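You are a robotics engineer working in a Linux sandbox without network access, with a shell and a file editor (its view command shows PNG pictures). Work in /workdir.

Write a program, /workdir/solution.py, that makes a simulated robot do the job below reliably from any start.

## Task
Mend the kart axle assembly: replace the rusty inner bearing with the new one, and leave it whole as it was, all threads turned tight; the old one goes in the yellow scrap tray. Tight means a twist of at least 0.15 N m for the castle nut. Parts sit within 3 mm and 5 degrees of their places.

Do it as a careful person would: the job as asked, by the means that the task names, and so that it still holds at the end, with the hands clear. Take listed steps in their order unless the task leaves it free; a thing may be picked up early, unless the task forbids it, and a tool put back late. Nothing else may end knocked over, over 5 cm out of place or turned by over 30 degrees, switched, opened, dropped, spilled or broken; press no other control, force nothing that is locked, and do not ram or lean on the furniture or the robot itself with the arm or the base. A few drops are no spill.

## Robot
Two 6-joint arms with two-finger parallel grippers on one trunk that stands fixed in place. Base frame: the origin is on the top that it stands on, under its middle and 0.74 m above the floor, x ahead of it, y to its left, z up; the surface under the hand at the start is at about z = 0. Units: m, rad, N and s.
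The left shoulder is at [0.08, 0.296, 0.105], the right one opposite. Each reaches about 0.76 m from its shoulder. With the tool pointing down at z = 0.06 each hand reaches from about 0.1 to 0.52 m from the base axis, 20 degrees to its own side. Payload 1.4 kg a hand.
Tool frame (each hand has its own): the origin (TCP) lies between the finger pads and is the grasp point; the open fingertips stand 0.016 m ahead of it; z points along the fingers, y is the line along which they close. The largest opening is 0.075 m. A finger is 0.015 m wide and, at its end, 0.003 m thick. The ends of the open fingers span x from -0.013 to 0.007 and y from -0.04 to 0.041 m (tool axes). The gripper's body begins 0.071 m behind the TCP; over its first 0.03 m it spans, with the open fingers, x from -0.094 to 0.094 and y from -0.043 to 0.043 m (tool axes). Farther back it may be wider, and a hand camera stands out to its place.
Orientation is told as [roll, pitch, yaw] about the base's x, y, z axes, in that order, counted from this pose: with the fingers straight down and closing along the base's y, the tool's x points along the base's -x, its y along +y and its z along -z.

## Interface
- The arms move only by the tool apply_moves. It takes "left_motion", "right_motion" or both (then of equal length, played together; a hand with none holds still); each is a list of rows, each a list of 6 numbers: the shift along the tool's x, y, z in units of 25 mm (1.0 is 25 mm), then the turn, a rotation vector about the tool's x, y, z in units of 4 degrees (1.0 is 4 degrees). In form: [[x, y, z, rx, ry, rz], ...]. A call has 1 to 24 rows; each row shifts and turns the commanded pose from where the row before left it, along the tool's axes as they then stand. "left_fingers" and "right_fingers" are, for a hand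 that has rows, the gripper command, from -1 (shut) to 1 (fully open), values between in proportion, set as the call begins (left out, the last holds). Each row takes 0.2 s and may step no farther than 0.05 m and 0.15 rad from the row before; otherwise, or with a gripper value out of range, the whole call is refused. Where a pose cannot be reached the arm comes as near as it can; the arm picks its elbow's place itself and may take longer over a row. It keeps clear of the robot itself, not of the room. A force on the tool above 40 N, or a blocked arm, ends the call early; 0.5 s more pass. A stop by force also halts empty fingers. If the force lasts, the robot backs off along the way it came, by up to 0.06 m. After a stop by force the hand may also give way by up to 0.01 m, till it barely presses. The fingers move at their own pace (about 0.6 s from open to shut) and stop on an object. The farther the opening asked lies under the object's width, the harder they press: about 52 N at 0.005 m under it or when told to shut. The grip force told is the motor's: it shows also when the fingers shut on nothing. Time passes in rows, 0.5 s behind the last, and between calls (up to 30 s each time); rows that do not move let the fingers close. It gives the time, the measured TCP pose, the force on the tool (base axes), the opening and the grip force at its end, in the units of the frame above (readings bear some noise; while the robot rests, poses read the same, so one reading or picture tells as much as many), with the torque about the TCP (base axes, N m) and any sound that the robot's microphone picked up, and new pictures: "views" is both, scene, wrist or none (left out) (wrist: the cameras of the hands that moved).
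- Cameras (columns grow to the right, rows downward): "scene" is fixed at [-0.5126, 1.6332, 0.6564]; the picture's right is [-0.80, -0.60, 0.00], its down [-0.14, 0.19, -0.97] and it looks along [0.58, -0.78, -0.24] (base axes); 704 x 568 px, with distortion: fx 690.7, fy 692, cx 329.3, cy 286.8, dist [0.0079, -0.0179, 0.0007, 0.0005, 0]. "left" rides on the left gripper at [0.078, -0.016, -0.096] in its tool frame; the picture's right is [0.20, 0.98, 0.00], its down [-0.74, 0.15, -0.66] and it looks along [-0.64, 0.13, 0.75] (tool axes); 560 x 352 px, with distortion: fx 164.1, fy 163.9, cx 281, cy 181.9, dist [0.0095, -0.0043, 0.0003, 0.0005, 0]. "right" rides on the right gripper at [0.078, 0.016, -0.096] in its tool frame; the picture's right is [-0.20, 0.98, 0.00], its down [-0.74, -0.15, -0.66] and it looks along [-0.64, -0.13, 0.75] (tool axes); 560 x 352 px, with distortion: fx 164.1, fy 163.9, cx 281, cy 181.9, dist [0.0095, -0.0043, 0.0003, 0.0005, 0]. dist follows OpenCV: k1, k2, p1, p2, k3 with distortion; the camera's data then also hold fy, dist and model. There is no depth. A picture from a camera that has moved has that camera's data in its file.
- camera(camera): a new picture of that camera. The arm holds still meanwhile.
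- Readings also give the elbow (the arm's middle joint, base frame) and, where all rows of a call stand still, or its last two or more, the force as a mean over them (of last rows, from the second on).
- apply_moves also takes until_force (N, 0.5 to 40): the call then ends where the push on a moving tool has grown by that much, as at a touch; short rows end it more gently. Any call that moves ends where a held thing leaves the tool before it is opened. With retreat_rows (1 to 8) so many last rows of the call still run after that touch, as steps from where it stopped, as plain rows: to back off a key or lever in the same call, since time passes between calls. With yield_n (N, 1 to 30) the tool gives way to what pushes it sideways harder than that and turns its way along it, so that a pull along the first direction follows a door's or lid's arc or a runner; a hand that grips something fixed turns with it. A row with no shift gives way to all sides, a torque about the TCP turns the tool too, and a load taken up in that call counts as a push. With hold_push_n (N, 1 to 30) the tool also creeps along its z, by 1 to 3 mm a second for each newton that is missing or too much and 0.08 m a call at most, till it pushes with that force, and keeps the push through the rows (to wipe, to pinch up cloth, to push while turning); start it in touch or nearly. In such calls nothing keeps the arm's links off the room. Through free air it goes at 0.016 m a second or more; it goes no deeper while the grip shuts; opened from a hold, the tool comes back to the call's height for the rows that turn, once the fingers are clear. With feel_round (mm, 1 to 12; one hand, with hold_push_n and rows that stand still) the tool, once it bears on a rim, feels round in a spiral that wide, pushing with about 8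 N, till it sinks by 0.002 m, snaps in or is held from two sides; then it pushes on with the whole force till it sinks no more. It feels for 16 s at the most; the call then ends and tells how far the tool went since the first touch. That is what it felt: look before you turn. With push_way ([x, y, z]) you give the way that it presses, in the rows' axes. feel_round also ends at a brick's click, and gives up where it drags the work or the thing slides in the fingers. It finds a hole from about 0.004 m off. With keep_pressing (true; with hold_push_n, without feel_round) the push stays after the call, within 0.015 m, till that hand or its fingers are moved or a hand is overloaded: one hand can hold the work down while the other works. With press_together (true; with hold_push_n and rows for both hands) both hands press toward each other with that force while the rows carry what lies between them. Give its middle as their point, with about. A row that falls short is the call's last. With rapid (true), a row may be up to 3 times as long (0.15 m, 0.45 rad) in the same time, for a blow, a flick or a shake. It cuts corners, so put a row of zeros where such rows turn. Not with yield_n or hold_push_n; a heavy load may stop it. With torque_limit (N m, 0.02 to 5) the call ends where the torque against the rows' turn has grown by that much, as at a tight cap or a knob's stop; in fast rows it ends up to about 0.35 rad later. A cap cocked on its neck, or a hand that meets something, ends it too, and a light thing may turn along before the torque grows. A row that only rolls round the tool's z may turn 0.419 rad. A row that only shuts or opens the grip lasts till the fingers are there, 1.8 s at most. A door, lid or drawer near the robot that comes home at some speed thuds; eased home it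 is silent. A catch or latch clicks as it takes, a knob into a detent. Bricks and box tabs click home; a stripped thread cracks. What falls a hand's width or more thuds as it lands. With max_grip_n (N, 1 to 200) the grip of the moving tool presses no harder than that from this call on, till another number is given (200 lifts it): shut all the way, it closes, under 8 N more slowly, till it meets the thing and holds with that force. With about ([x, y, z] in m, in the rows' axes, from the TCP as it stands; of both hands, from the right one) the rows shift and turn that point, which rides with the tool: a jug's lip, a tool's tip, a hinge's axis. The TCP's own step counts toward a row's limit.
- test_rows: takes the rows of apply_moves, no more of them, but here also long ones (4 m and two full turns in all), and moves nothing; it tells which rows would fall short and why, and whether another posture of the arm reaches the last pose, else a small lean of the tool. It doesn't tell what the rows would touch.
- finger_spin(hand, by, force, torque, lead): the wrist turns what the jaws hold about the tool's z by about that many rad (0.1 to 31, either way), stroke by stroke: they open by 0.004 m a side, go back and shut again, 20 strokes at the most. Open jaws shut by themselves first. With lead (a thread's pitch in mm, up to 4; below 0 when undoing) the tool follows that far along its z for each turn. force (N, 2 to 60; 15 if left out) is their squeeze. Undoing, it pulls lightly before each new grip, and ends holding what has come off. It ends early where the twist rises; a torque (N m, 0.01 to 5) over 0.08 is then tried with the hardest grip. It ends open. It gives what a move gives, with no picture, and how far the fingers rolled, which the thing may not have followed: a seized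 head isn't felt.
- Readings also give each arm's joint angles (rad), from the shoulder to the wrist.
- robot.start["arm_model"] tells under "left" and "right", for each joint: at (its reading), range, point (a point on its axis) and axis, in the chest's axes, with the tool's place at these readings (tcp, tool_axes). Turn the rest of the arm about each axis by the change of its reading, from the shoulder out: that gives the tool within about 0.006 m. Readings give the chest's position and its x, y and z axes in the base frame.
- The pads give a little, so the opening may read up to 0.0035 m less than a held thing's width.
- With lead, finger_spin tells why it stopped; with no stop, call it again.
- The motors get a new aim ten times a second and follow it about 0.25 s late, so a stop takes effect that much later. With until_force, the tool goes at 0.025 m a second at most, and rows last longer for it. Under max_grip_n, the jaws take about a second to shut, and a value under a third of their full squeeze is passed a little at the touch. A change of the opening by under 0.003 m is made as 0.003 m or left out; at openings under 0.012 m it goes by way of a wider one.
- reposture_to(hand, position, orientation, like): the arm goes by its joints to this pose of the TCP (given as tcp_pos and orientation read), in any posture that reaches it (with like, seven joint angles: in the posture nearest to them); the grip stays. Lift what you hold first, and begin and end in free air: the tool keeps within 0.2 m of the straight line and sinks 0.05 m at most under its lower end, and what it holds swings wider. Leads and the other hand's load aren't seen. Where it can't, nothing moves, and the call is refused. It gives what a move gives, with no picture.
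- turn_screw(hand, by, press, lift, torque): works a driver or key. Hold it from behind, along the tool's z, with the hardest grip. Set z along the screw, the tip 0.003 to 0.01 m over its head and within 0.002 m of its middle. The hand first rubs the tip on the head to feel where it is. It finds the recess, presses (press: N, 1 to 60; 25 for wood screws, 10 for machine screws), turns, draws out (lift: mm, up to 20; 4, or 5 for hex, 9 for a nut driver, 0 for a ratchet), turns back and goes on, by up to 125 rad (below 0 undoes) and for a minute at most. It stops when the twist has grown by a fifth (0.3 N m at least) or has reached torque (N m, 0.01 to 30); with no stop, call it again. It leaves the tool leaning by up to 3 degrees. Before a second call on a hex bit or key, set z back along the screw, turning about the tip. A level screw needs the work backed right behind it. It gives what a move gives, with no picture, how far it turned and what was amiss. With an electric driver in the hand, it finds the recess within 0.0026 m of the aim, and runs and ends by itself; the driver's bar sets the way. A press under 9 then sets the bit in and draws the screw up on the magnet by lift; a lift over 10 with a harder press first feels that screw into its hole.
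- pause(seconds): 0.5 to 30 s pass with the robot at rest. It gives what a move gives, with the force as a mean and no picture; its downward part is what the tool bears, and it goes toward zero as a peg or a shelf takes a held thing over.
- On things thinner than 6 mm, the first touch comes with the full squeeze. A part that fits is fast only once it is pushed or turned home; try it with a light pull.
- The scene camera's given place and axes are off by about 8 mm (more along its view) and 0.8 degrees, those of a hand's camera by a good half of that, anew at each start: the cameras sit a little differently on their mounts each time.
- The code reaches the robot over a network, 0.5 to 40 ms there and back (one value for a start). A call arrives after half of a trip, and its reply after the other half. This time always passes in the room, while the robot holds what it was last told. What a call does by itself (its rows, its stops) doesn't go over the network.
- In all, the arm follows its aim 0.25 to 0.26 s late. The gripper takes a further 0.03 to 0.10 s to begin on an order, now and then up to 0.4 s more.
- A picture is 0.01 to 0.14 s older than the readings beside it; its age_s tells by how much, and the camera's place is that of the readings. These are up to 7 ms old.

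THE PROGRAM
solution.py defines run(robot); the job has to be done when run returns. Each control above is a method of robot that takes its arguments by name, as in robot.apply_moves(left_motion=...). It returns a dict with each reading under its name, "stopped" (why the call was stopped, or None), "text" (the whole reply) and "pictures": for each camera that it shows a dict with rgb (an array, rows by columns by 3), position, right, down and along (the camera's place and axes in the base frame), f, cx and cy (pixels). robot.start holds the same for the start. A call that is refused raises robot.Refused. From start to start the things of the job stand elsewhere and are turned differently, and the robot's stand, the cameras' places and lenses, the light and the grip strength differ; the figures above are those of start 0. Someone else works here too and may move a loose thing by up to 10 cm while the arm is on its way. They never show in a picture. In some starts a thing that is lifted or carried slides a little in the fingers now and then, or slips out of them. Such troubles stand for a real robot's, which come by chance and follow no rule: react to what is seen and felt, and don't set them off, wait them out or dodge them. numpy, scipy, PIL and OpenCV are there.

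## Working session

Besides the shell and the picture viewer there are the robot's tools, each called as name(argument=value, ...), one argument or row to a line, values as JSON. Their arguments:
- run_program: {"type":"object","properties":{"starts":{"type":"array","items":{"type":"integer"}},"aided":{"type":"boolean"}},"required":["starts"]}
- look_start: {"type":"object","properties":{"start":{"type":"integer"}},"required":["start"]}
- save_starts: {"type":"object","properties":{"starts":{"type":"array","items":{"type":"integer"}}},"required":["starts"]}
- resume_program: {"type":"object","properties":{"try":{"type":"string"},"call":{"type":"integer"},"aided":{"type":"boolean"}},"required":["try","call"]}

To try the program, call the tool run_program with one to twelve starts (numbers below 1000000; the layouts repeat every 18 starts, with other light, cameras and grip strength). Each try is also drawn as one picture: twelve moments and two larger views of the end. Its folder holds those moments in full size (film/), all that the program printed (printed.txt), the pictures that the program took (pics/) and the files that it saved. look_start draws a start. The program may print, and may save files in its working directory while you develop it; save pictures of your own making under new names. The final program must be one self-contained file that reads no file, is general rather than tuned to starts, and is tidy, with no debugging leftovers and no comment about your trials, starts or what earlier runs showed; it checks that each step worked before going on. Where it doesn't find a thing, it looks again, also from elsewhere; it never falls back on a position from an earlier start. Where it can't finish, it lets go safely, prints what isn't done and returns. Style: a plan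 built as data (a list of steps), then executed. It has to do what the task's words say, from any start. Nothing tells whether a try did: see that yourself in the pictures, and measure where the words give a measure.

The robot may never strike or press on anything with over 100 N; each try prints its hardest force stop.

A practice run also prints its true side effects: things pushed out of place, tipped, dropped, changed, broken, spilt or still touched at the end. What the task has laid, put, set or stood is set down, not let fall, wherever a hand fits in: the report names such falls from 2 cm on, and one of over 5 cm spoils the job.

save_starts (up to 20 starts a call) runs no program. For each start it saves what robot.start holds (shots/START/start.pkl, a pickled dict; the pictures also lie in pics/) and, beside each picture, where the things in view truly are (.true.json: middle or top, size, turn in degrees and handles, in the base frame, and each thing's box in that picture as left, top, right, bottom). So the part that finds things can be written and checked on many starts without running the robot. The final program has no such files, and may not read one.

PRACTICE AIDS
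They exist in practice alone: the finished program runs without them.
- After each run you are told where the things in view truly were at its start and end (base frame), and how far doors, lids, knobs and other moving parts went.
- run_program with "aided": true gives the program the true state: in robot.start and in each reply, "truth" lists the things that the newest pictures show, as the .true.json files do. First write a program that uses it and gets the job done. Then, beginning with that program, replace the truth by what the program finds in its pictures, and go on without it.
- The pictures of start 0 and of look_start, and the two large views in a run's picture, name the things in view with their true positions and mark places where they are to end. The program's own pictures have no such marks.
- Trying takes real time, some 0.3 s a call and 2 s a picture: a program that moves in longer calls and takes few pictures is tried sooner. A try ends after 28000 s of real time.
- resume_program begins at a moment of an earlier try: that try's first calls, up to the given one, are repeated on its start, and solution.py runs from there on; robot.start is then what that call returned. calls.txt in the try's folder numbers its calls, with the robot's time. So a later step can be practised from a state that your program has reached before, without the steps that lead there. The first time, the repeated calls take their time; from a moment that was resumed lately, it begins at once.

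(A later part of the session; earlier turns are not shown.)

```bash
cd /workdir; ls; ls dev tmp runs; wc -l dev/*.py; cat dev/p1.py
```

```text
dev
pics
runs
shots
solution.py
start0
tmp
dev:
base.py
dbg.py
e1.py
e10.py
e11.py
e12.py
e2.py
e3.py
e4.py
e5.py
e6.py
e7.py
e8.py
e9.py
fit.py
kit.py
p1.py
p2.py
p2b.py
p3.py
prep.py

runs:
002_start1
003_start1
004_start1
004_start6
005_start1
005_start13
005_start2
005_start5
005_start6
006_start1
007_start1
008_start1
009_start1
010_start1
011_start1
011_start13
012_start1
012_start13
013_start1
014_start1
015_start1
016_start1
016_start6

tmp:
004_start1.pkl
004_start6.pkl
b1.py
c1.py
c2.py
cal1.py
cal2.py
cal3.py
cal4.py
crop.py
drift.py
fing.py
fric.py
lf.png
lf.py
lib.py
ov.py
ov0.png
ov1.png
r2.py
reach.py
s.png
sheet.py
z.png
z.py
  106 dev/base.py
   43 dev/dbg.py
   17 dev/e1.py
   10 dev/e10.py
   26 dev/e11.py
   35 dev/e12.py
   24 dev/e2.py
   11 dev/e3.py
   31 dev/e4.py
   37 dev/e5.py
   53 dev/e6.py
   32 dev/e7.py
   14 dev/e8.py
   47 dev/e9.py
   34 dev/fit.py
   42 dev/kit.py
  260 dev/p1.py
  186 dev/p2.py
   85 dev/p2b.py
  124 dev/p3.py
   13 dev/prep.py
 1230 total
import math
from dataclasses import dataclass
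from functools import cached_property

import cv2
import numpy as np
from scipy.ndimage import gaussian_filter1d
from scipy.spatial.transform import Rotation

UP = np.array([0.0, 0.0, 1.0])
DOWN = np.diag([-1.0, 1.0, -1.0])
JOINTS = [0, 1, 3, 4, 5, 6]
OPEN = 0.075
TIP = 0.016


class Trouble(Exception):
    """A step cannot be done."""


# ---------------------------------------------------------------- geometry

def spin(vector):
    return cv2.Rodrigues(np.asarray(vector, float))[0]


def turn_of(matrix):
    return Rotation.from_matrix(matrix).as_rotvec()


def heading(yaw):
    return np.array([math.cos(yaw), math.sin(yaw), 0.0])


def bearing(vector):
    return math.atan2(vector[1], vector[0])


def circle(radius, z, count):
    angles = np.arange(count) * 2 * math.pi / count
    return np.c_[radius * np.cos(angles), radius * np.sin(angles), np.full(count, z)]


def at(xy, z):
    return np.array([xy[0], xy[1], z])


def unit(vectors):
    return vectors / (np.linalg.norm(vectors, axis=-1, keepdims=True) + 1e-12)


def aim(yaw, lean=0.0):
    """Tool axes with level jaws and the fingers leaning from straight down toward the heading yaw."""
    return spin([0, 0, yaw]) @ spin([0, -lean, 0]) @ DOWN


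class Pose:
    """A rigid transform."""

    def __init__(self, p=(0, 0, 0), R=None):
        self.p = np.array(p, float)
        self.R = np.eye(3) if R is None else R

    def __mul__(self, other):
        return Pose(self.p + self.R @ other.p, self.R @ other.R)

    def __call__(self, points):
        return self.p + np.asarray(points) @ self.R.T

    def inverse(self):
        return Pose(-self.R.T @ self.p, self.R.T)

    def shifted(self, step):
        return Pose(self.p + step, self.R)

    def nudged(self, x):
        return Pose(self.p + x[:3], spin(x[3:6]) @ self.R)

    def minus(self, other):
        return np.r_[self.p - other.p, turn_of(self.R @ other.R.T)]


class Chain:
    """Kinematics of one arm, as its motors read it."""

    def __init__(self, start, side):
        model, chest = start["arm_model"][side], np.array(start["chest position"])
        self.rest = np.array(model["at"])[JOINTS]
        self.limits = np.array(model["range"])[JOINTS]
        self.points = np.array(model["point"])[JOINTS] + chest
        self.axes = unit(np.array(model["axis"])[JOINTS])
        self.tool = Pose(model["tcp"] + chest, Rotation.from_matrix(np.transpose(model["tool_axes"])).as_matrix())

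    def forward(self, q):
        """The tool's pose, and a point and the direction of each joint's axis."""
        frame, points, axes = Pose(), [], []
        for point, axis, angle in zip(self.points, self.axes, q - self.rest):
            points.append(frame(point))
            axes.append(frame.R @ axis)
            R = spin(axis * angle)
            frame = frame * Pose(point - R @ point, R)
        return frame * self.tool, np.array(points), np.array(axes)

    def solve(self, pose):
        """Joint angles for a pose, and the room left to the nearest limit (below 0: out of reach)."""
        flat = pose.p - self.points[0]
        q = np.array([math.atan2(flat[1], flat[0]) * self.axes[0, 2], 0.3, 1.6, 1.1, 1.57, 0.0])
        for _ in range(40):
            tool, points, axes = self.forward(q)
            error = pose.minus(tool) * [1, 1, 1, 0.3, 0.3, 0.3]
            if np.abs(error).max() < 2e-5:
                room = np.minimum(q - self.limits[:, 0], self.limits[:, 1] - q)
                return q, min(room.min(), q[2] - 0.45)
            jac = np.vstack([np.cross(axes, tool.p - points).T, 0.3 * axes.T])
            step = np.linalg.solve(jac.T @ jac + 1e-5 * np.eye(6), jac.T @ error)
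            q = q + step * min(1.0, 0.5 / np.abs(step).max())
        return q, -1.0


# ---------------------------------------------------------------- pictures

# Ranges of the three tones of View.tones.
COLOURS = {"grey": [(-0.25, -0.06), (0.07, 0.28), (-0.7, 2)], "black": [(-0.22, 0.02), (-0.04, 0.25), (-4, -0.35)],
           "red": [(0.22, 2), (-0.06, 0.4), (-4, 0.3)], "blue": [(-2, -0.15), (0.28, 3), (-4, 1)],
           "brass": [(-0.1, 0.36), (-3, -0.25), (-4, 1)], "rust": [(0.08, 1), (-0.7, -0.02), (-4, -0.5)],
           "yellow": [(-0.1, 0.3), (-3, -0.42), (-4, 1)], "wood": [(-0.06, 0.09), (-0.14, 0.07), (-1.0, 0.6)]}


class View:
    """A picture with its lens and the pose of its camera."""

    def __init__(self, picture):
        self.image = np.asarray(picture["rgb"], np.float32)
        axes = np.transpose([picture["right"], picture["down"], picture["along"]])
        self.given = Pose(picture["position"], Rotation.from_matrix(axes).as_matrix())
        self.pose = self.given
        self.K = np.array([[picture["f"], 0, picture["cx"]], [0, picture.get("fy", picture["f"]), picture["cy"]], [0, 0, 1.0]])
        self.dist = np.array(picture.get("dist", np.zeros(5)), float)
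        self.blocked = np.zeros(self.image.shape[:2], np.uint8)
        self.known_slopes = {}

    @cached_property
    def tones(self):
        """Per pixel the logarithms of red over green, blue over green and green, each less that of the table."""
        red, green, blue = np.moveaxis(np.log(cv2.GaussianBlur(self.image, (0, 0), 0.6) + 8), -1, 0)
        tones = np.dstack([red - green, blue - green, green])
        wood = (red - blue > 0.1) & (red - blue < 0.7) & (np.abs(red + blue - 2 * green) < 0.2) & (green > np.median(green) - 0.3)
        return tones - np.median(tones[wood | ~wood.any()], axis=0)

    def coloured(self, colour):
        """The mask of one of the COLOURS."""
        low, high = np.transpose(COLOURS[colour])
        return (((self.tones > low) & (self.tones < high)).all(2) & (self.blocked == 0)).astype(np.float32)

    def slopes(self, weights):
        """Products of the tones' slopes (uu, uv, vv), summed with these weights."""
        if weights not in self.known_slopes:
            du, dv = np.gradient(self.tones * np.float32(weights), axis=(1, 0))
            self.known_slopes[weights] = np.dstack([(du * du).sum(2), (du * dv).sum(2), (dv * dv).sum(2)])
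        return self.known_slopes[weights]

    def project(self, points, pose=None):
        pose = pose or self.pose
        local = (np.asarray(points) - pose.p) @ pose.R
        x, y = np.moveaxis(local[..., :2] / np.maximum(local[..., 2:], 1e-3), -1, 0)
        k1, k2, p1, p2, k3 = self.dist
        r2 = np.minimum(x * x + y * y, 5.0)
        gain = 1 + r2 * (k1 + r2 * (k2 + r2 * k3))
        u = x * gain + 2 * p1 * x * y + p2 * (r2 + 2 * x * x)
        v = y * gain + p1 * (r2 + 2 * y * y) + 2 * p2 * x * y
        return np.stack([u * self.K[0, 0] + self.K[0, 2], v * self.K[1, 1] + self.K[1, 2]], -1)

    def rays(self, pixels):
        flat = cv2.undistortPoints(np.asarray(pixels, float).reshape(-1, 1, 2), self.K, self.dist).reshape(-1, 2)
        return unit(np.c_[flat, np.ones(len(flat))] @ self.pose.R.T)

    def on_level(self, pixels, z):
        rays = self.rays(pixels)
        return self.pose.p + rays * ((z - self.pose.p[2]) / np.minimum(rays[:, 2], -1e-3))[:, None]

    def sample(self, image, pixels):
        grid = np.asarray(pixels, np.float32)
        return cv2.remap(image, grid[..., 0], grid[..., 1], cv2.INTER_LINEAR, borderMode=cv2.BORDER_REPLICATE)

    def shows(self, pixels):
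        """Which pixels lie in the picture and are not covered by the hand or its load."""
        size = np.array(self.image.shape[1::-1])
        u, v = np.moveaxis(np.clip(np.round(pixels), 0, size - 1).astype(int), -1, 0)
        return ((pixels > 3) & (pixels < size - 4)).all(-1) & (self.blocked[v, u] == 0)

    def block(self, points, pose=None, margin=3):
        """Marks the outline of a convex body as covered."""
        hull = cv2.convexHull(np.clip(self.project(points, pose), -2000, 2000).round().astype(np.int32))
        cv2.fillConvexPoly(self.blocked, hull, 1)
        cv2.polylines(self.blocked, [hull], True, 1, 2 * margin)

    def normals(self, points, tangents, pose=None):
        pixels = self.project(points, pose)
        along = unit(self.project(points + tangents * 1e-4, pose) - pixels)
        return pixels, along[..., ::-1] * [1, -1]

    def edges(self, points, tangents, colours, reach, pose=None):
        """Seeks each model point's edge along its normal; colours weigh the change (all zero: any change)."""
        pixels, normals = self.normals(points, tangents, pose)
        steps = np.arange(-reach - 3, reach + 3.01, 0.5)
        line = pixels[:, None] + normals[:, None] * steps[:, None]
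        along = normals[:, None, ::-1] * [1, -1]
        profile = sum(self.sample(self.image, line + k * along) for k in (-1, 0, 1)) / 3
        slope = 2 * gaussian_filter1d(profile, 1.4, axis=1, order=1)
        colours = np.broadcast_to(colours, (len(points), 3))
        change = np.where(colours.any(1)[:, None], (slope * colours[:, None]).sum(2), np.linalg.norm(slope, axis=2) / 1.7)
        peak = (change[:, 6:-6] * np.exp(-0.5 * (steps[6:-6] / reach) ** 2)).argmax(1) + 6
        row = np.arange(len(points))
        for _ in range(2):
            peak += (change[row, peak + 1] > change[row, peak]).astype(int) - (change[row, peak - 1] > change[row, peak])
        before, top, after = change[row, peak - 1], change[row, peak], change[row, peak + 1]
        offset = steps[peak] + 0.25 * (before - after) / np.minimum(before - 2 * top + after, -1e-6)
        strength = top * ((top >= before) & (top >= after) & self.shows(pixels))
        return pixels + normals * np.clip(offset, -reach - 2, reach + 2)[:, None], normals, strength

    def best_shift(self, points, tangents, colours, reach, pose=None, blur=2.0):
        """The shift of the whole outline, in pixels, that lays it best on the picture's edges."""
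        pixels, normals = self.normals(points, tangents, pose)
        smooth = cv2.GaussianBlur(self.image, (0, 0), blur)
        slopes = [np.pad(g * (self.blocked == 0)[..., None], ((2 * reach,) * 2, (2 * reach,) * 2, (0, 0)))
                  for g in np.gradient(smooth, axis=(1, 0))]
        score = np.zeros((2 * reach + 1,) * 2)
        for (u, v), normal, colour in zip(pixels.round().astype(int) + reach, normals, np.broadcast_to(colours, (len(points), 3))):
            du, dv = (s[max(v, 0):v + 2 * reach + 1, max(u, 0):u + 2 * reach + 1] for s in slopes)
            if min(u, v) >= 0 and du.shape[:2] == score.shape:
                score += np.clip((du * normal[0] + dv * normal[1]) @ colour, -5, 6)
        return np.array(np.unravel_index(score.argmax(), score.shape))[::-1] - reach


def hidden(eye, points, drums, pad=0.002):
    """Which points lie behind one of the upright drums (x, y, radius, bottom, top)."""
    result = np.zeros(len(points), bool)
    sight = eye - points
    rise = np.where(np.abs(sight[:, 2]) < 1e-9, 1e-9, sight[:, 2])
    for x, y, radius, bottom, top in drums:
        a, b = (bottom - pad - points[:, 2]) / rise, (top + pad - points[:, 2]) / rise
        first, last = np.maximum(np.minimum(a, b), 0), np.minimum(np.maximum(a, b), 1)
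        offset = points[:, :2] - [x, y]
        nearest = -(offset * sight[:, :2]).sum(1) / ((sight[:, :2] ** 2).sum(1) + 1e-12)
        nearest = np.clip(nearest, first, np.maximum(first, last))
        result |= (last > first) & (np.linalg.norm(offset + sight[:, :2] * nearest[:, None], axis=1) < radius + pad)
    return result


def settle(misfit, x, spread, width, rounds=4):
    """Robust least squares of pixel misfits, with a prior on x about zero (spread: its covariance)."""
    prior = np.linalg.inv(spread)
    for _ in range(rounds):
        residual = misfit(x)
        jac = np.transpose([(misfit(x + 1e-5 * step) - residual) / 1e-5 for step in np.eye(len(x))]).reshape(-1, len(x))
        weight = 1 / (1 + (residual / width) ** 2) / max(width, 0.5) ** 2
        information, pull = jac.T @ (jac * weight[:, None]), -jac.T @ (weight * residual)
        goal = information @ x + pull
        x = np.linalg.solve(information + prior, goal)
    return x, information, goal
```

```bash
cd /workdir; cat dev/p2.py dev/p2b.py
```

```text
# ---------------------------------------------------------------- known shapes

PLATE_HALF, PLATE_BOTTOM, PLATE_TOP = 0.0614, 0.0027, 0.0073
FLANGE_RADIUS, FLANGE_BOTTOM, FLANGE_TOP = 0.05, 0.0466, 0.0497
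TO_WOOD, FROM_RED, TO_LIGHT, ANY = (1, 0, -0.5), (-1, 1.25, 0), (0.34, 0.33, 0.33), (0, 0, 0)

# A finger's corners in tool axes, y counted outward from its pad.
FINGER = np.array([[-0.0599, 0.0032, -0.045], [-0.0066, 0, 0.0144], [0.0065, 0, 0.016], [0.0065, 0.0026, 0.016],
                   [0.0065, 0.0074, -0.0107], [0.0065, 0.0206, -0.042], [0.0065, 0.003, -0.062], [0.0065, 0.026, -0.062],
                   [-0.06, 0.024, -0.062]])
FINGER_EDGES = [(0, 1, 14), (1, 2, 2), (2, 3, 1), (3, 4, 8), (4, 5, 10)]
PALM = np.array([[x, y, z] for x in (0.011, -0.07) for y in (-0.075, 0.075) for z in (-0.054, -0.1)])


def finger(sign, width):
    return (FINGER + [0, width / 2, 0]) * [1, sign, 1]


def finger_outline(width, eye):
    points, tangents = [], []
    for sign in (-1, 1):
        corners = finger(sign, width)
        inner_face_seen = sign * eye[1] < width / 2 - 0.005
        for a, b, count in FINGER_EDGES[0 if inner_face_seen else 2:]:
            points += [corners[a] + (corners[b] - corners[a]) * u for u in np.linspace(0, 1, count + 2)[1:-1]]
            tangents += [sign * unit(corners[b] - corners[a])] * count
    return np.array(points), np.array(tangents)


def stand_outline(eye, drums, with_flange):
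    """The visible outline of the base plate and, while the hub is on, of its flange."""
    points, tangents = [], []
    for side in range(4):
        out, along = heading(side * math.pi / 2), heading((side + 1) * math.pi / 2)
        z = PLATE_BOTTOM if eye @ out > PLATE_HALF else PLATE_TOP
        points += [(out + along * u) * PLATE_HALF + UP * z for u in np.linspace(-0.92, 0.92, 24)]
        tangents += [-along] * 24
    colours = [TO_WOOD] * len(points)
    seen = ~hidden(eye, np.array(points), drums, 0.004)
    if with_flange:
        ring = [heading(a) for a in np.linspace(0, 2 * math.pi, 60, endpoint=False)]
        rim = [out * FLANGE_RADIUS + UP * (FLANGE_BOTTOM if eye @ out > FLANGE_RADIUS else FLANGE_TOP) for out in ring]
        seen = np.r_[seen, ~hidden(eye, np.array(rim), [d for d in drums if d[2] < 0.04])]
        points, tangents, colours = points + rim, tangents + [np.cross(out, UP) for out in ring], colours + [FROM_RED] * 60
    return np.array(points)[seen], np.array(tangents)[seen], np.array(colours)[seen]


# ---------------------------------------------------------------- calibration

class Calibration:
    """Where an arm truly is in the frame of the axle's base plate, learnt from its camera's pictures.

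    The unknowns are joint offsets, the camera's seat, the arm's foot, the tool's seat, sag, and the play of the first joint.
    """

    OFFSET, SEAT, FOOT, TOOL, SAG, PLAY = slice(0, 6), slice(6, 12), slice(12, 18), slice(18, 21), slice(21, 24), 24
    SPREAD = np.r_[[0.04] * 6, [0.006] * 3, [0.007] * 3, 0.025, 0.025, 0.012, 0.008, 0.008, 0.05, [0.0015] * 3, [0.02, 0.03, 0.02], 0.0005]
    MEAN = np.r_[np.zeros(21), 0.006, 0.018, 0.0, -0.0021]
    LOOSE = np.radians([0.08, 0.05, 0.05, 0.06, 0.08, 0.1])

    def __init__(self, chain):
        self.chain = chain
        self.origin = Pose()
        self.x = self.MEAN.copy()
        self.covariance = np.diag(self.SPREAD ** 2)
        self.seat_fit = np.zeros((6, 6)), np.zeros(6)
        self.sightings = []

    def frames(self, q, play, x=None, slack=0.0):
        """The map from the read tool pose to the true one, and the joints' true axes."""
        x = self.x if x is None else x
        read, points, _ = self.chain.forward(q)
        lever = (read.p - 0.1 * read.R[:, 2] - points[1:4])[:, :2] @ unit((points[3] - points[0])[:2])
        angles = q + x[self.OFFSET] + slack
        angles[1:4] += x[self.SAG] * (lever - [0.25, 0.25, 0.0]) / 0.25
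        angles[0] += x[self.PLAY] * play
        true, points, axes = self.chain.forward(angles)
        foot = self.origin * Pose(self.chain.points[0] + x[self.FOOT][:3], spin(x[self.FOOT][3:])) * Pose(-self.chain.points[0])
        return foot * true * Pose(x[self.TOOL]) * read.inverse(), foot(points), axes @ foot.R.T

    def seat(self, given, x=None):
        """The camera's true pose in tool axes."""
        return given.nudged((self.x if x is None else x)[self.SEAT])

    def camera(self, shot, x=None):
        """The camera's pose for a picture and how it moves with each joint."""
        mapping, points, axes = self.frames(shot["q"], shot["play"], x)
        pose = mapping * shot["tool"] * self.seat(shot["seat"], x)
        return pose, np.vstack([np.cross(axes, pose.p - points).T, axes.T])

    def linearised(self, shot):
        pose, by_joint = self.camera(shot)
        by_x = np.transpose([self.camera(shot, self.x + 1e-5 * step)[0].minus(pose) / 1e-5 for step in np.eye(len(self.x))])
        return pose, by_x, by_joint

    def expect(self, shot):
        pose, by_x, by_joint = self.linearised(shot)
        return pose, by_x @ self.covariance @ by_x.T + (by_joint * self.LOOSE ** 2) @ by_joint.T

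    def learn(self, shot=None):
        """Takes in a measured camera pose; returns the joint slack that this picture alone calls for."""
        if shot:
            self.sightings.append(shot)
        slack = np.zeros(6)
        early = len(self.sightings) <= 8
        for _ in range(2 if early else 1):
            information = np.diag(self.SPREAD ** -2.0)
            goal = information @ self.MEAN
            information[self.SEAT, self.SEAT] += self.seat_fit[0]
            goal[self.SEAT] += self.seat_fit[1]
            for seen in self.sightings:
                if early or "terms" not in seen:
                    pose, by_x, by_joint = self.linearised(seen)
                    loose = (by_joint * self.LOOSE ** 2) @ by_joint.T
                    damp = np.linalg.inv(np.eye(6) + seen["information"] @ loose)
                    pull = damp @ (seen["goal"] - seen["information"] @ (pose.minus(seen["about"]) - by_x @ self.x))
                    seen["terms"] = by_x, by_joint, damp @ seen["information"], pull
                by_x, _, weight, pull = seen["terms"]
                information += by_x.T @ weight @ by_x
                goal += by_x.T @ pull
            self.covariance = np.linalg.inv(information)
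            self.x = self.covariance @ goal
        if shot:
            by_x, by_joint, weight, pull = shot["terms"]
            slack = self.LOOSE ** 2 * (by_joint.T @ (pull - weight @ by_x @ self.x))
        return slack


def without_last(information, goal, spread):
    """Drops the last unknown, the blur's widening of edges, from a fit."""
    share = information[:-1, -1] / (information[-1, -1] + spread ** -2)
    return information[:-1, :-1] - np.outer(share, information[-1, :-1]), goal[:-1] - share * goal[-1]


def fit_seat(shots):
    """Fits the camera's seat to the fingers' outline in pictures (view, given seat, opening)."""
    view, given, width = shots[0]
    spread = np.diag(np.r_[Calibration.SPREAD[Calibration.SEAT], 0.2] ** 2)
    best = None
    for depth in (-0.01, 0.0, 0.01):
        pose = given.shifted(given.R[:, 2] * depth)
        shift = view.best_shift(*finger_outline(width, pose.p), np.array(TO_LIGHT), 24, pose)
        x = np.r_[pose.p - given.p - given.R[:, :2] @ shift * 0.115 / view.K[0, 0], np.zeros(4)]
        for reach in (6, 4, 3, 2, 2):
            found = []
            for picture, seat, opening in shots:
                points, tangents = finger_outline(opening, seat.p + x[:3])
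                pixels, normals, strength = picture.edges(points, tangents, TO_LIGHT, reach, seat.nudged(x))
                found.append((picture, seat, points[strength > 4], pixels[strength > 4], normals[strength > 4], len(points)))

            def misfit(x):
                return np.concatenate([((v.project(p, s.nudged(x)) - m) * n).sum(1) + 0.25 + x[6] for v, s, p, m, n, _ in found])

            x, information, goal = settle(misfit, x, spread, 0.2 * reach)
        share = (np.abs(misfit(x)) < 0.6).sum() / sum(f[-1] for f in found)
        if best is None or share > best[0]:
            best = share, without_last(information, goal, 0.2)
    return best


def fit_stand(view, expected, spread, drums, with_flange):
    """Fits the camera's pose to the base plate; gives the share of the outline that was found, its length and the fit."""
    x = np.zeros(7)
    jac = np.transpose([(view.project(UP * 0.02, expected.nudged(1e-5 * s)) - view.project(UP * 0.02, expected)) / 1e-5 for s in np.eye(6)])
    doubt = math.sqrt(np.trace(jac @ spread @ jac.T))
    if doubt > 2:
        shift = view.best_shift(*stand_outline(expected.p, drums, with_flange), int(min(50, 6 + 3 * doubt)), expected)
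        x[:6] = spread @ jac.T @ np.linalg.solve(jac @ spread @ jac.T, shift)
    prior = np.diag(np.r_[np.full(3, 0.0005), np.full(3, 0.001), 0.15] ** 2)
    prior[:6, :6] += spread
    for reach in (8, 5, 3, 2, 2) if doubt > 2 else (4, 2, 2):
        pose = expected.nudged(x)
        points, tangents, colours = stand_outline(pose.p, drums, with_flange)
        count = view.shows(view.project(points, pose)).sum() if len(points) else 0
        if count < 20:
            return 0.0, 0, None
        pixels, normals, strength = view.edges(points, tangents, colours, reach, pose)
        points, pixels, normals = (a[strength > 3.5] for a in (points, pixels, normals))

        def misfit(x):
            return ((view.project(points, expected.nudged(x)) - pixels) * normals).sum(1) + 0.25 + x[6]

        x, information, goal = settle(misfit, x, prior, 0.18 * reach)
    return (np.abs(misfit(x)) < 0.6).sum() / count, count, without_last(information, goal, 0.15)


# ---------------------------------------------------------------- the parts

@dataclass(eq=False)
class Part:
    """A round part. Lengths are in m, heights count from its bottom."""

    name: str
    steps: list     # (radius, bottom, top) of each step of its outside
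    rings: list     # radii of further circles on its top
    colour: str
    patch: tuple    # (radius, height) of a circle that shows this colour
    seat: float     # height of its bottom on the axle
    hold: float     # height of the fingertips that hold it
    width: float    # what the opening reads then
    gap: float      # opening with which the fingers come and go
    lean: float = 0.3
    weights: tuple = (1, 1, 0.8)    # of the tones whose edges outline it

    @property
    def radius(self):
        return max(step[0] for step in self.steps)

    @property
    def height(self):
        return self.steps[-1][2]

    def drums(self, p):
        return [(p[0], p[1], radius, p[2] + bottom, p[2] + top) for radius, bottom, top in self.steps]

    def outline(self, eye):
        """Points and tangents of the edges that show from an eye in the part's own frame."""
        points, tangents = [], []
        for radius, z in [(s[0], z) for s in self.steps for z in s[1:]] + [(r, self.height) for r in self.rings]:
            out = circle(1.0, 0.0, int(12 + 1000 * radius))
            points.append(out * radius + UP * z)
            tangents.append(np.cross(UP, out))
        for radius, bottom, top in self.steps:
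            for sign in (-1, 1):
                angle = bearing(eye) + sign * math.acos(min(1.0, radius / math.hypot(*eye[:2])))
                z = np.arange(bottom + 0.002, top - 0.001, 0.004)
                points.append(heading(angle) * radius + z[:, None] * UP)
                tangents.append(np.tile(UP, (len(z), 1)))
        points, tangents = np.vstack(points), np.vstack(tangents)
        seen = ~hidden(eye, points, self.drums((0, 0, 0)), -0.0004)
        return points[seen], tangents[seen]


CAP = Part("dust cap", [(0.0253, 0, 0.047)], [], "grey", (0.014, 0.049), 0.085, 0.018, 0.0503, OPEN, weights=(2, 2, 0.8))
NUT = Part("castle nut", [(0.0127, 0, 0.0138)], [], "brass", (0.008, 0.008), 0.111, 0.0, 0.023, 0.04, weights=(1, 2, 0.2))
COLLAR = Part("collar", [(0.0127, 0, 0.009)], [0.008], "black", (0.0103, 0.009), 0.101, 0.001, 0.024, 0.04)
OUTER = Part("outer bearing", [(0.0162, 0, 0.008), (0.02, 0.008, 0.016)], [0.016, 0.0107, 0.0076], "black", (0.0133, 0.016), 0.085, 0.009, 0.038, 0.054)
HUB = Part("hub", [(0.05, 0.0086, 0.0117), (0.026, 0.0117, 0.047), (0.023, 0.047, 0.055)], [0.017], "red", (0.045, 0.012), 0.038, 0.034, 0.0506, 0.062)
SPACER = Part("spacer", [(0.0126, 0, 0.0365)], [0.0102], "brass", (0.006, 0.018), 0.048, 0.021, 0.0239, 0.04)
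OLD = Part("rusty bearing", [(0.021, 0, 0.012)], [0.019, 0.0127, 0.0102], "rust", (0.019, 0.007), 0.036, 0.001, 0.04, 0.056, 0.5)
NEW = Part("new bearing", [(0.021, 0, 0.012)], [0.0188, 0.0124], "blue", (0.0156, 0.012), 0.036, 0.001, 0.04, 0.056, 0.5)


def agreement(view, part, pose, shifts, softness, covers=()):
    """How well the picture's edges agree with a part's outline at a pose, for each of several shifts (1 at best)."""
    points, tangents = part.outline(pose.inverse()(view.pose.p))
    points, tangents = pose(points), tangents @ pose.R.T
    pixels, normals = view.normals(points, tangents)
    keep = view.shows(pixels) & ~hidden(view.pose.p, points, covers, 0.001)
    if keep.sum() < max(12, 0.3 * len(keep)):
        return np.zeros(len(shifts))
    xx, xy, yy = np.moveaxis(view.sample(view.slopes(part.weights), view.project(points[keep] + shifts[:, None])), -1, 0)
    u, v = normals[keep].T
    across = xx * u * u + 2 * xy * u * v + yy * v * v
    return ((2 * across - xx - yy) / np.sqrt((xx + yy + 1e-6) * (xx + yy + softness ** 2))).mean(1)


def lattice(reach, step, *axes):
    """Shifts on a grid along some axes."""
    line = np.arange(-round(reach / step), round(reach / step) + 1) * step
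    return np.stack(np.meshgrid(*[line] * len(axes)), -1).reshape(-1, len(axes)) @ np.array(axes, float)


def fit_part(view, part, pose, reach, axes, covers=()):
    """Shifts a part along some axes to where the picture shows it; gives its pose and the agreement there."""
    for span, step, softness in ((reach, 0.001, 0.04), (0.0015, 0.00025, 0.15)):
        shifts = lattice(span, step, *axes)
        pose = pose.shifted(shifts[agreement(view, part, pose, shifts, softness, covers).argmax()])
    return pose, agreement(view, part, pose, np.zeros((1, 3)), 0.04, covers)[0]
```

```bash
cd /workdir; cat dev/p3.py dev/dbg.py dev/prep.py dev/kit.py
```

```text
# ---------------------------------------------------------------- one hand

class Hand:
    """Moves one arm to true poses in the frame of the base plate."""

    def __init__(self, robot, side):
        self.robot, self.side, self.reply = robot, side, robot.start
        self.chain = Chain(robot.start, side)
        self.calibration = Calibration(self.chain)
        self.q = np.array(self.reading("joint angles"))[JOINTS]
        self.play, self.slack = 0.0, np.zeros(6)
        self.command = self.read_pose()
        self.given_seat = self.command.inverse() * View(robot.start["pictures"][side]).given
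        self.load = None

    def reading(self, name):
        return self.reply[f"{self.side}_{name}"]

    @property
    def width(self):
        return self.reading("gripper_width")

    def read_pose(self):
        return Pose(self.reading("tcp_pos"), Rotation.from_euler("xyz", self.reading("orientation")).as_matrix() @ DOWN)

    def pose(self):
        return self.calibration.frames(self.q, self.play, slack=self.slack)[0] * self.read_pose()

    def foot(self):
        return self.calibration.frames(self.q, 0.0)[1][0]

    def as_read(self, pose):
        """What the motors read when the tool truly is at a pose, and the room that the joints then have."""
        q = self.q
        for _ in range(3):
            read = self.calibration.frames(q, self.play, slack=self.slack)[0].inverse() * pose
            q, room = self.chain.solve(read)
            if room == -1.0:
                break
        return read, room

    def reaches(self, pose, room=0.02):
        return self.as_read(pose)[1] >= room

    def call(self, control, **arguments):
        self.reply = {**self.reply, **getattr(self.robot, control)(**arguments)}
        q = np.array(self.reading("joint angles"))[JOINTS]
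        self.play = float(np.clip(self.play + (q[0] - self.q[0]) / 0.002, -1, 1))
        self.slack = self.slack * math.exp(-np.abs(q - self.q).max() / 0.3)
        self.q = q
        return self.reply

    def rows_to(self, goal, step):
        """Rows from the commanded pose to a goal; they lie on the robot's grid of 0.1 mm and 0.01 degrees."""
        start, rows = self.command, []
        whole = turn_of(start.R.T @ goal.R)
        count = max(1, math.ceil(np.linalg.norm(goal.p - start.p) / step), math.ceil(np.linalg.norm(whole) / (5 * step)))
        for share in np.arange(1, count + 1) / count:
            shift = np.round((start.p + share * (goal.p - start.p) - self.command.p) @ self.command.R, 4)
            turn = np.round(np.degrees(turn_of(self.command.R.T @ start.R @ spin(share * whole))), 2)
            self.command = self.command * Pose(shift, spin(np.radians(turn)))
            rows.append(np.r_[shift / 0.025, turn / 4].tolist())
        return rows

    def play_rows(self, rows, opening=None, **options):
        """Runs rows; tells whether they ran to their end."""
        if opening is not None:
            options[f"{self.side}_fingers"] = float(np.clip(2 * opening / OPEN - 1, -1, 1))
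        for first in range(0, len(rows), 24):
            reply = self.call("apply_moves", **{f"{self.side}_motion": rows[first:first + 24]}, **options)
            if reply["stopped"] or "out of reach" in reply["text"]:
                self.command = self.read_pose()
                return False
        return True

    def move(self, *poses, step=0.025, **options):
        return self.play_rows([row for pose in poses for row in self.rows_to(self.as_read(pose)[0], step)], **options)

    def trim(self, pose, tolerance=0.0005, tries=5):
        """Works off what the joints' friction leaves between the tool and a pose."""
        for _ in range(tries):
            error = pose.minus(self.pose())
            if np.linalg.norm(error[:3]) < tolerance and np.linalg.norm(error[3:]) < 15 * tolerance:
                break
            self.play_rows(self.rows_to(self.command.nudged(0.8 * error), 0.01))
        return np.linalg.norm(pose.p - self.pose().p)

    def set_fingers(self, opening, force=200):
        self.play_rows([[0.0] * 6], opening=opening, max_grip_n=force)

    def picture(self):
        """A picture with the camera's expected pose and the hand masked out."""
        view = View(self.call("camera", camera=self.side)["pictures"][self.side])
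        view.shot = {"q": self.q, "play": self.play, "seat": self.given_seat, "tool": view.given * self.given_seat.inverse()}
        view.seat = self.calibration.seat(self.given_seat)
        view.pose = self.calibration.frames(self.q, self.play, slack=self.slack)[0] * view.shot["tool"] * view.seat
        for body in (finger(-1, self.width), finger(1, self.width), PALM):
            view.block(body, view.seat)
        return view

    def learn_seat(self):
        shots = []
        for opening in (OPEN, 0.025, 0.05):
            self.set_fingers(opening)
            view = self.picture()
            view.blocked[:] = 0
            shots.append((view, self.given_seat, self.width))
        share, fit = fit_seat(shots)
        if share > 0.5:
            self.calibration.seat_fit = fit
            self.calibration.learn()
        return share

    def sight(self, view, drums, with_flange):
        """Corrects the calibration and the view's pose by the base plate, if that is seen."""
        expected, spread = self.calibration.expect(view.shot)
        share, count, fit = fit_stand(view, expected, spread, drums, with_flange)
        if share > 0.6:
            self.slack = self.calibration.learn(dict(view.shot, about=expected, information=fit[0], goal=fit[1]))
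            view.seat = self.calibration.seat(self.given_seat)
            view.pose = self.calibration.frames(self.q, self.play, slack=self.slack)[0] * view.shot["tool"] * view.seat
        return share, count


import pickle
np.set_printoptions(suppress=True, linewidth=200)
def mm(v): return np.round(np.asarray(v)*1000,1)
def dg(v): return np.round(np.degrees(v),2)
def truth(reply, name):
    t=[t for t in reply.get('truth',[]) if t['name']==name and 'centre' in t]
    return t[0] if t else None
def draw(view, name, *sets, S=3, centre=None, size=(200,200)):
    im=cv2.resize(view.image[:,:,::-1].astype(np.uint8),None,fx=S,fy=S,interpolation=cv2.INTER_CUBIC)
    for P,col in zip(sets,[(0,255,0),(255,0,255),(255,255,0)]):
        if len(P):
            for p in view.project(P): cv2.circle(im,tuple(((np.clip(p,-999,999)+.5)*S).astype(int)),1,col,-1)
    if centre is not None:
        u,v=np.clip(view.project(centre),[size[0]/2,size[1]/2],[560-size[0]/2,352-size[1]/2]).astype(int)
        im=im[(v-size[1]//2)*S:(v+size[1]//2)*S,(u-size[0]//2)*S:(u+size[0]//2)*S]
    if name: cv2.imwrite(name,im)
    return im

_LOGF=open('trace.txt','w'); _N=[0]; SHOTS=[]; RAW=[]
_call=Hand.call
def _traced(self, control, **a):
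    r=_call(self, control, **a); _N[0]+=1
    if control!='camera':
        RAW.append((self.side,self.q,self.chain.solve(self.command)[0],self.reading('force'),self.reading('ft_torque'),self.width))
        e=self.read_pose().minus(self.command); p=self.pose()
        extra=[l for l in r['text'].split('\n') if not l.startswith(('left_','right_','time','chest','head','truth','pictures','stops so far'))]
        opt={k:(len(v) if k.endswith('motion') else v) for k,v in a.items()}
        print(_N[0],self.side[0],r['time'],'at',mm(p.p),'yaw',dg(math.atan2(-p.R[0,1],p.R[1,1])),'lag',mm(e[:3]),np.round(dg(e[3:]),1),'F',self.reading('force'),'T',self.reading('ft_torque'),'w',round(self.width*1000,1),str(list(opt.values()))[:50],' | '.join(extra)[:200],file=_LOGF,flush=True)
    else: print(_N[0],self.side[0],'picture',file=_LOGF,flush=True)
    return r
Hand.call=_traced
_picture=Hand.picture
def _kept(self):
    v=_picture(self); v.truth=self.reply.get('truth'); v.n=_N[0]; v.width=self.width; SHOTS.append(v); return v
Hand.picture=_kept
def dump():
    pickle.dump(RAW,open('raw.pkl','wb'))
    pickle.dump([dict(n=v.n,rgb=v.image.astype(np.uint8),K=v.K,dist=v.dist,p=v.pose.p,R=v.pose.R,seat=(v.seat.p,v.seat.R),truth=v.truth,blocked=v.blocked,width=v.width,tag=getattr(v,'tag','')) for v in SHOTS],open('shots.pkl','wb'))
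def brief(reply,H,*names):
    for t in reply.get('truth',[]):
        if 'centre' in t and any(n in t['name'] for n in names): print('   T',t['name'],mm(np.array(t['centre'])-H),mm(t['size']),'yaw',t['yaw'],'tilt',t['tilt'],mm(t['foot_top_z']))
def prep(robot):
    H=np.array(truth(robot.start,'kart hub')['centre']); H[2]=0
    h=Hand(robot,'right'); h.calibration.origin=Pose(-H)
    f=h.foot(); az=math.atan2(-f[1],-f[0]); u=heading(az); v=heading(az+math.pi/2)
    h.move(Pose(h.pose().p+[-0.08,0,0.07],aim(0,0.3)), Pose(-0.06*u+UP*0.19,aim(az,0.25)))
    h.learn_seat(); h.set_fingers(OPEN)
    drums=[(0,0,0.027,0.045,0.136),(0,0,0.05,0.0437,0.047)]
    for du,dv,z,dy,t in [(-0.06,0,0.19,0,0.25),(0.01,0,0.19,0,0.3),(-0.02,0.08,0.17,-0.6,0.15),(-0.02,-0.08,0.17,0.7,0.15),(-0.09,-0.09,0.06,0,0.3),(-0.09,0,0.12,0,0.0),(0,0,0.17,0,0.35)]:
        g=Pose(du*u+dv*v+UP*z,aim(az+dy,t))
        if z<0.1: h.move(Pose(at(h.pose().p,0.17),g.R), Pose(at(g.p,0.17),g.R), g)
        else: h.move(Pose(at(h.pose().p,0.18),aim(az,0.3)), g)
        h.sight(h.picture(),drums,True)
    return h,H,az,u,v,drums
class Kit:
    def __init__(k,robot):
        l=Hand(robot,'left'); l.move(Pose(l.pose().p+[-0.06,0,0.07],aim(0,0.3)),Pose([0.2,0.47,0.2],aim(0.9,0.3)))
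        k.h,k.H,k.az,k.u,k.v,k.drums=prep(robot); k.spots={}
    def G(k,xy,zlow,y=None,L=0.3):
        y=k.az if y is None else y
        return Pose(at(xy,zlow-0.003+0.016*math.cos(L)+0.0065*math.sin(L))-heading(y)*(0.013*math.sin(L)-0.002),aim(y,L))
    def low(k): return min(k.h.pose()(finger(1,k.h.width))[:,2])+0.003
    def T(k,name):
        t=truth(k.h.reply,name)
        return t and (mm(np.array(t['centre'])-k.H)[:2].tolist(),mm(t['foot_top_z'][0]),t['yaw'],t['tilt'])
    def rise(k,d,step=0.01): return k.h.play_rows(k.h.rows_to(k.h.command.shifted(UP*d),step))
    def park(k,name,xy,zlow,op,L=0.3):
        h,G=k.h,k.G; y=math.atan2(*(np.array(xy)-h.foot()[:2])[::-1])
        assert h.move(G(xy,k.low(),y,L)); h.picture().tag='held '+name; assert h.move(G(xy,zlow+0.015,y,L)); assert h.move(G(xy,zlow-0.005,y,L),step=0.004)
        k.spots[name]=xy,k.low(),y,L
        h.set_fingers(op); h.move(G(xy,zlow+0.05,y,L)); h.picture().tag='parked '+name; note(name,'parked',mm(k.spots[name][1]-zlow),mm(xy),k.T(name)); h.move(G(xy,0.14,y,L))
    def take(k,name,zlow,op,ztop,L=0.3):
        h,G,az=k.h,k.G,k.az
        h.move(G((0,0),0.14,az,L),opening=op); w=h.picture(); w.tag='before '+name; h.sight(w,k.drums,len(k.drums)>1)
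        h.move(G((0,0),zlow+0.01,az,L),step=0.01); h.move(G((0,0),zlow,az,L),step=0.005); e=h.trim(G((0,0),zlow,az,L),0.0007)
        h.set_fingers(0); note(name,'width',mm(h.width),'err',mm(e),mm(k.low())); k.at=h.pose(); k.z=k.low(); h.picture().tag='grip '+name
        assert h.move(G((0,0),ztop,az,L),step=0.006); h.picture().tag='over '+name
    def unscrew(k):
        h,G=k.h,k.G
        ya,yb=math.radians(0),math.radians(120); z=0.112
        k.drums[0]=(0,0,0.026,0.045,0.126)
        h.move(G((0,0),0.145,ya),opening=0.036); h.sight(h.picture(),k.drums,True)
        h.move(G((0,0),z,ya),step=0.008); h.trim(G((0,0),z,ya))
        for n in range(22):
            z=max(0.112,0.109+n*0.0005)
            h.set_fingers(0)
            h.move(*[G((0,0),z+0.002,y) for y in np.linspace(ya,yb+0.01,16)[1:]],step=0.03)
            if n>=16:
                z0=k.low(); k.rise(0.008)
                if k.low()-z0>0.004: break
                k.rise(-0.008)
            h.set_fingers(0.036)
            h.move(*[G((0,0),z,y) for y in np.linspace(yb,ya,16)[1:]],step=0.03); h.trim(G((0,0),z,ya),0.001,2)
        note('nut free',n,mm(z0)); k.z=z0
        h.move(G((0,0),0.145,yb),step=0.005); h.move(G((0,0),0.145)); h.picture().tag='over castle nut'
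def note(*a): print('#',*a,file=_LOGF,flush=True)
```

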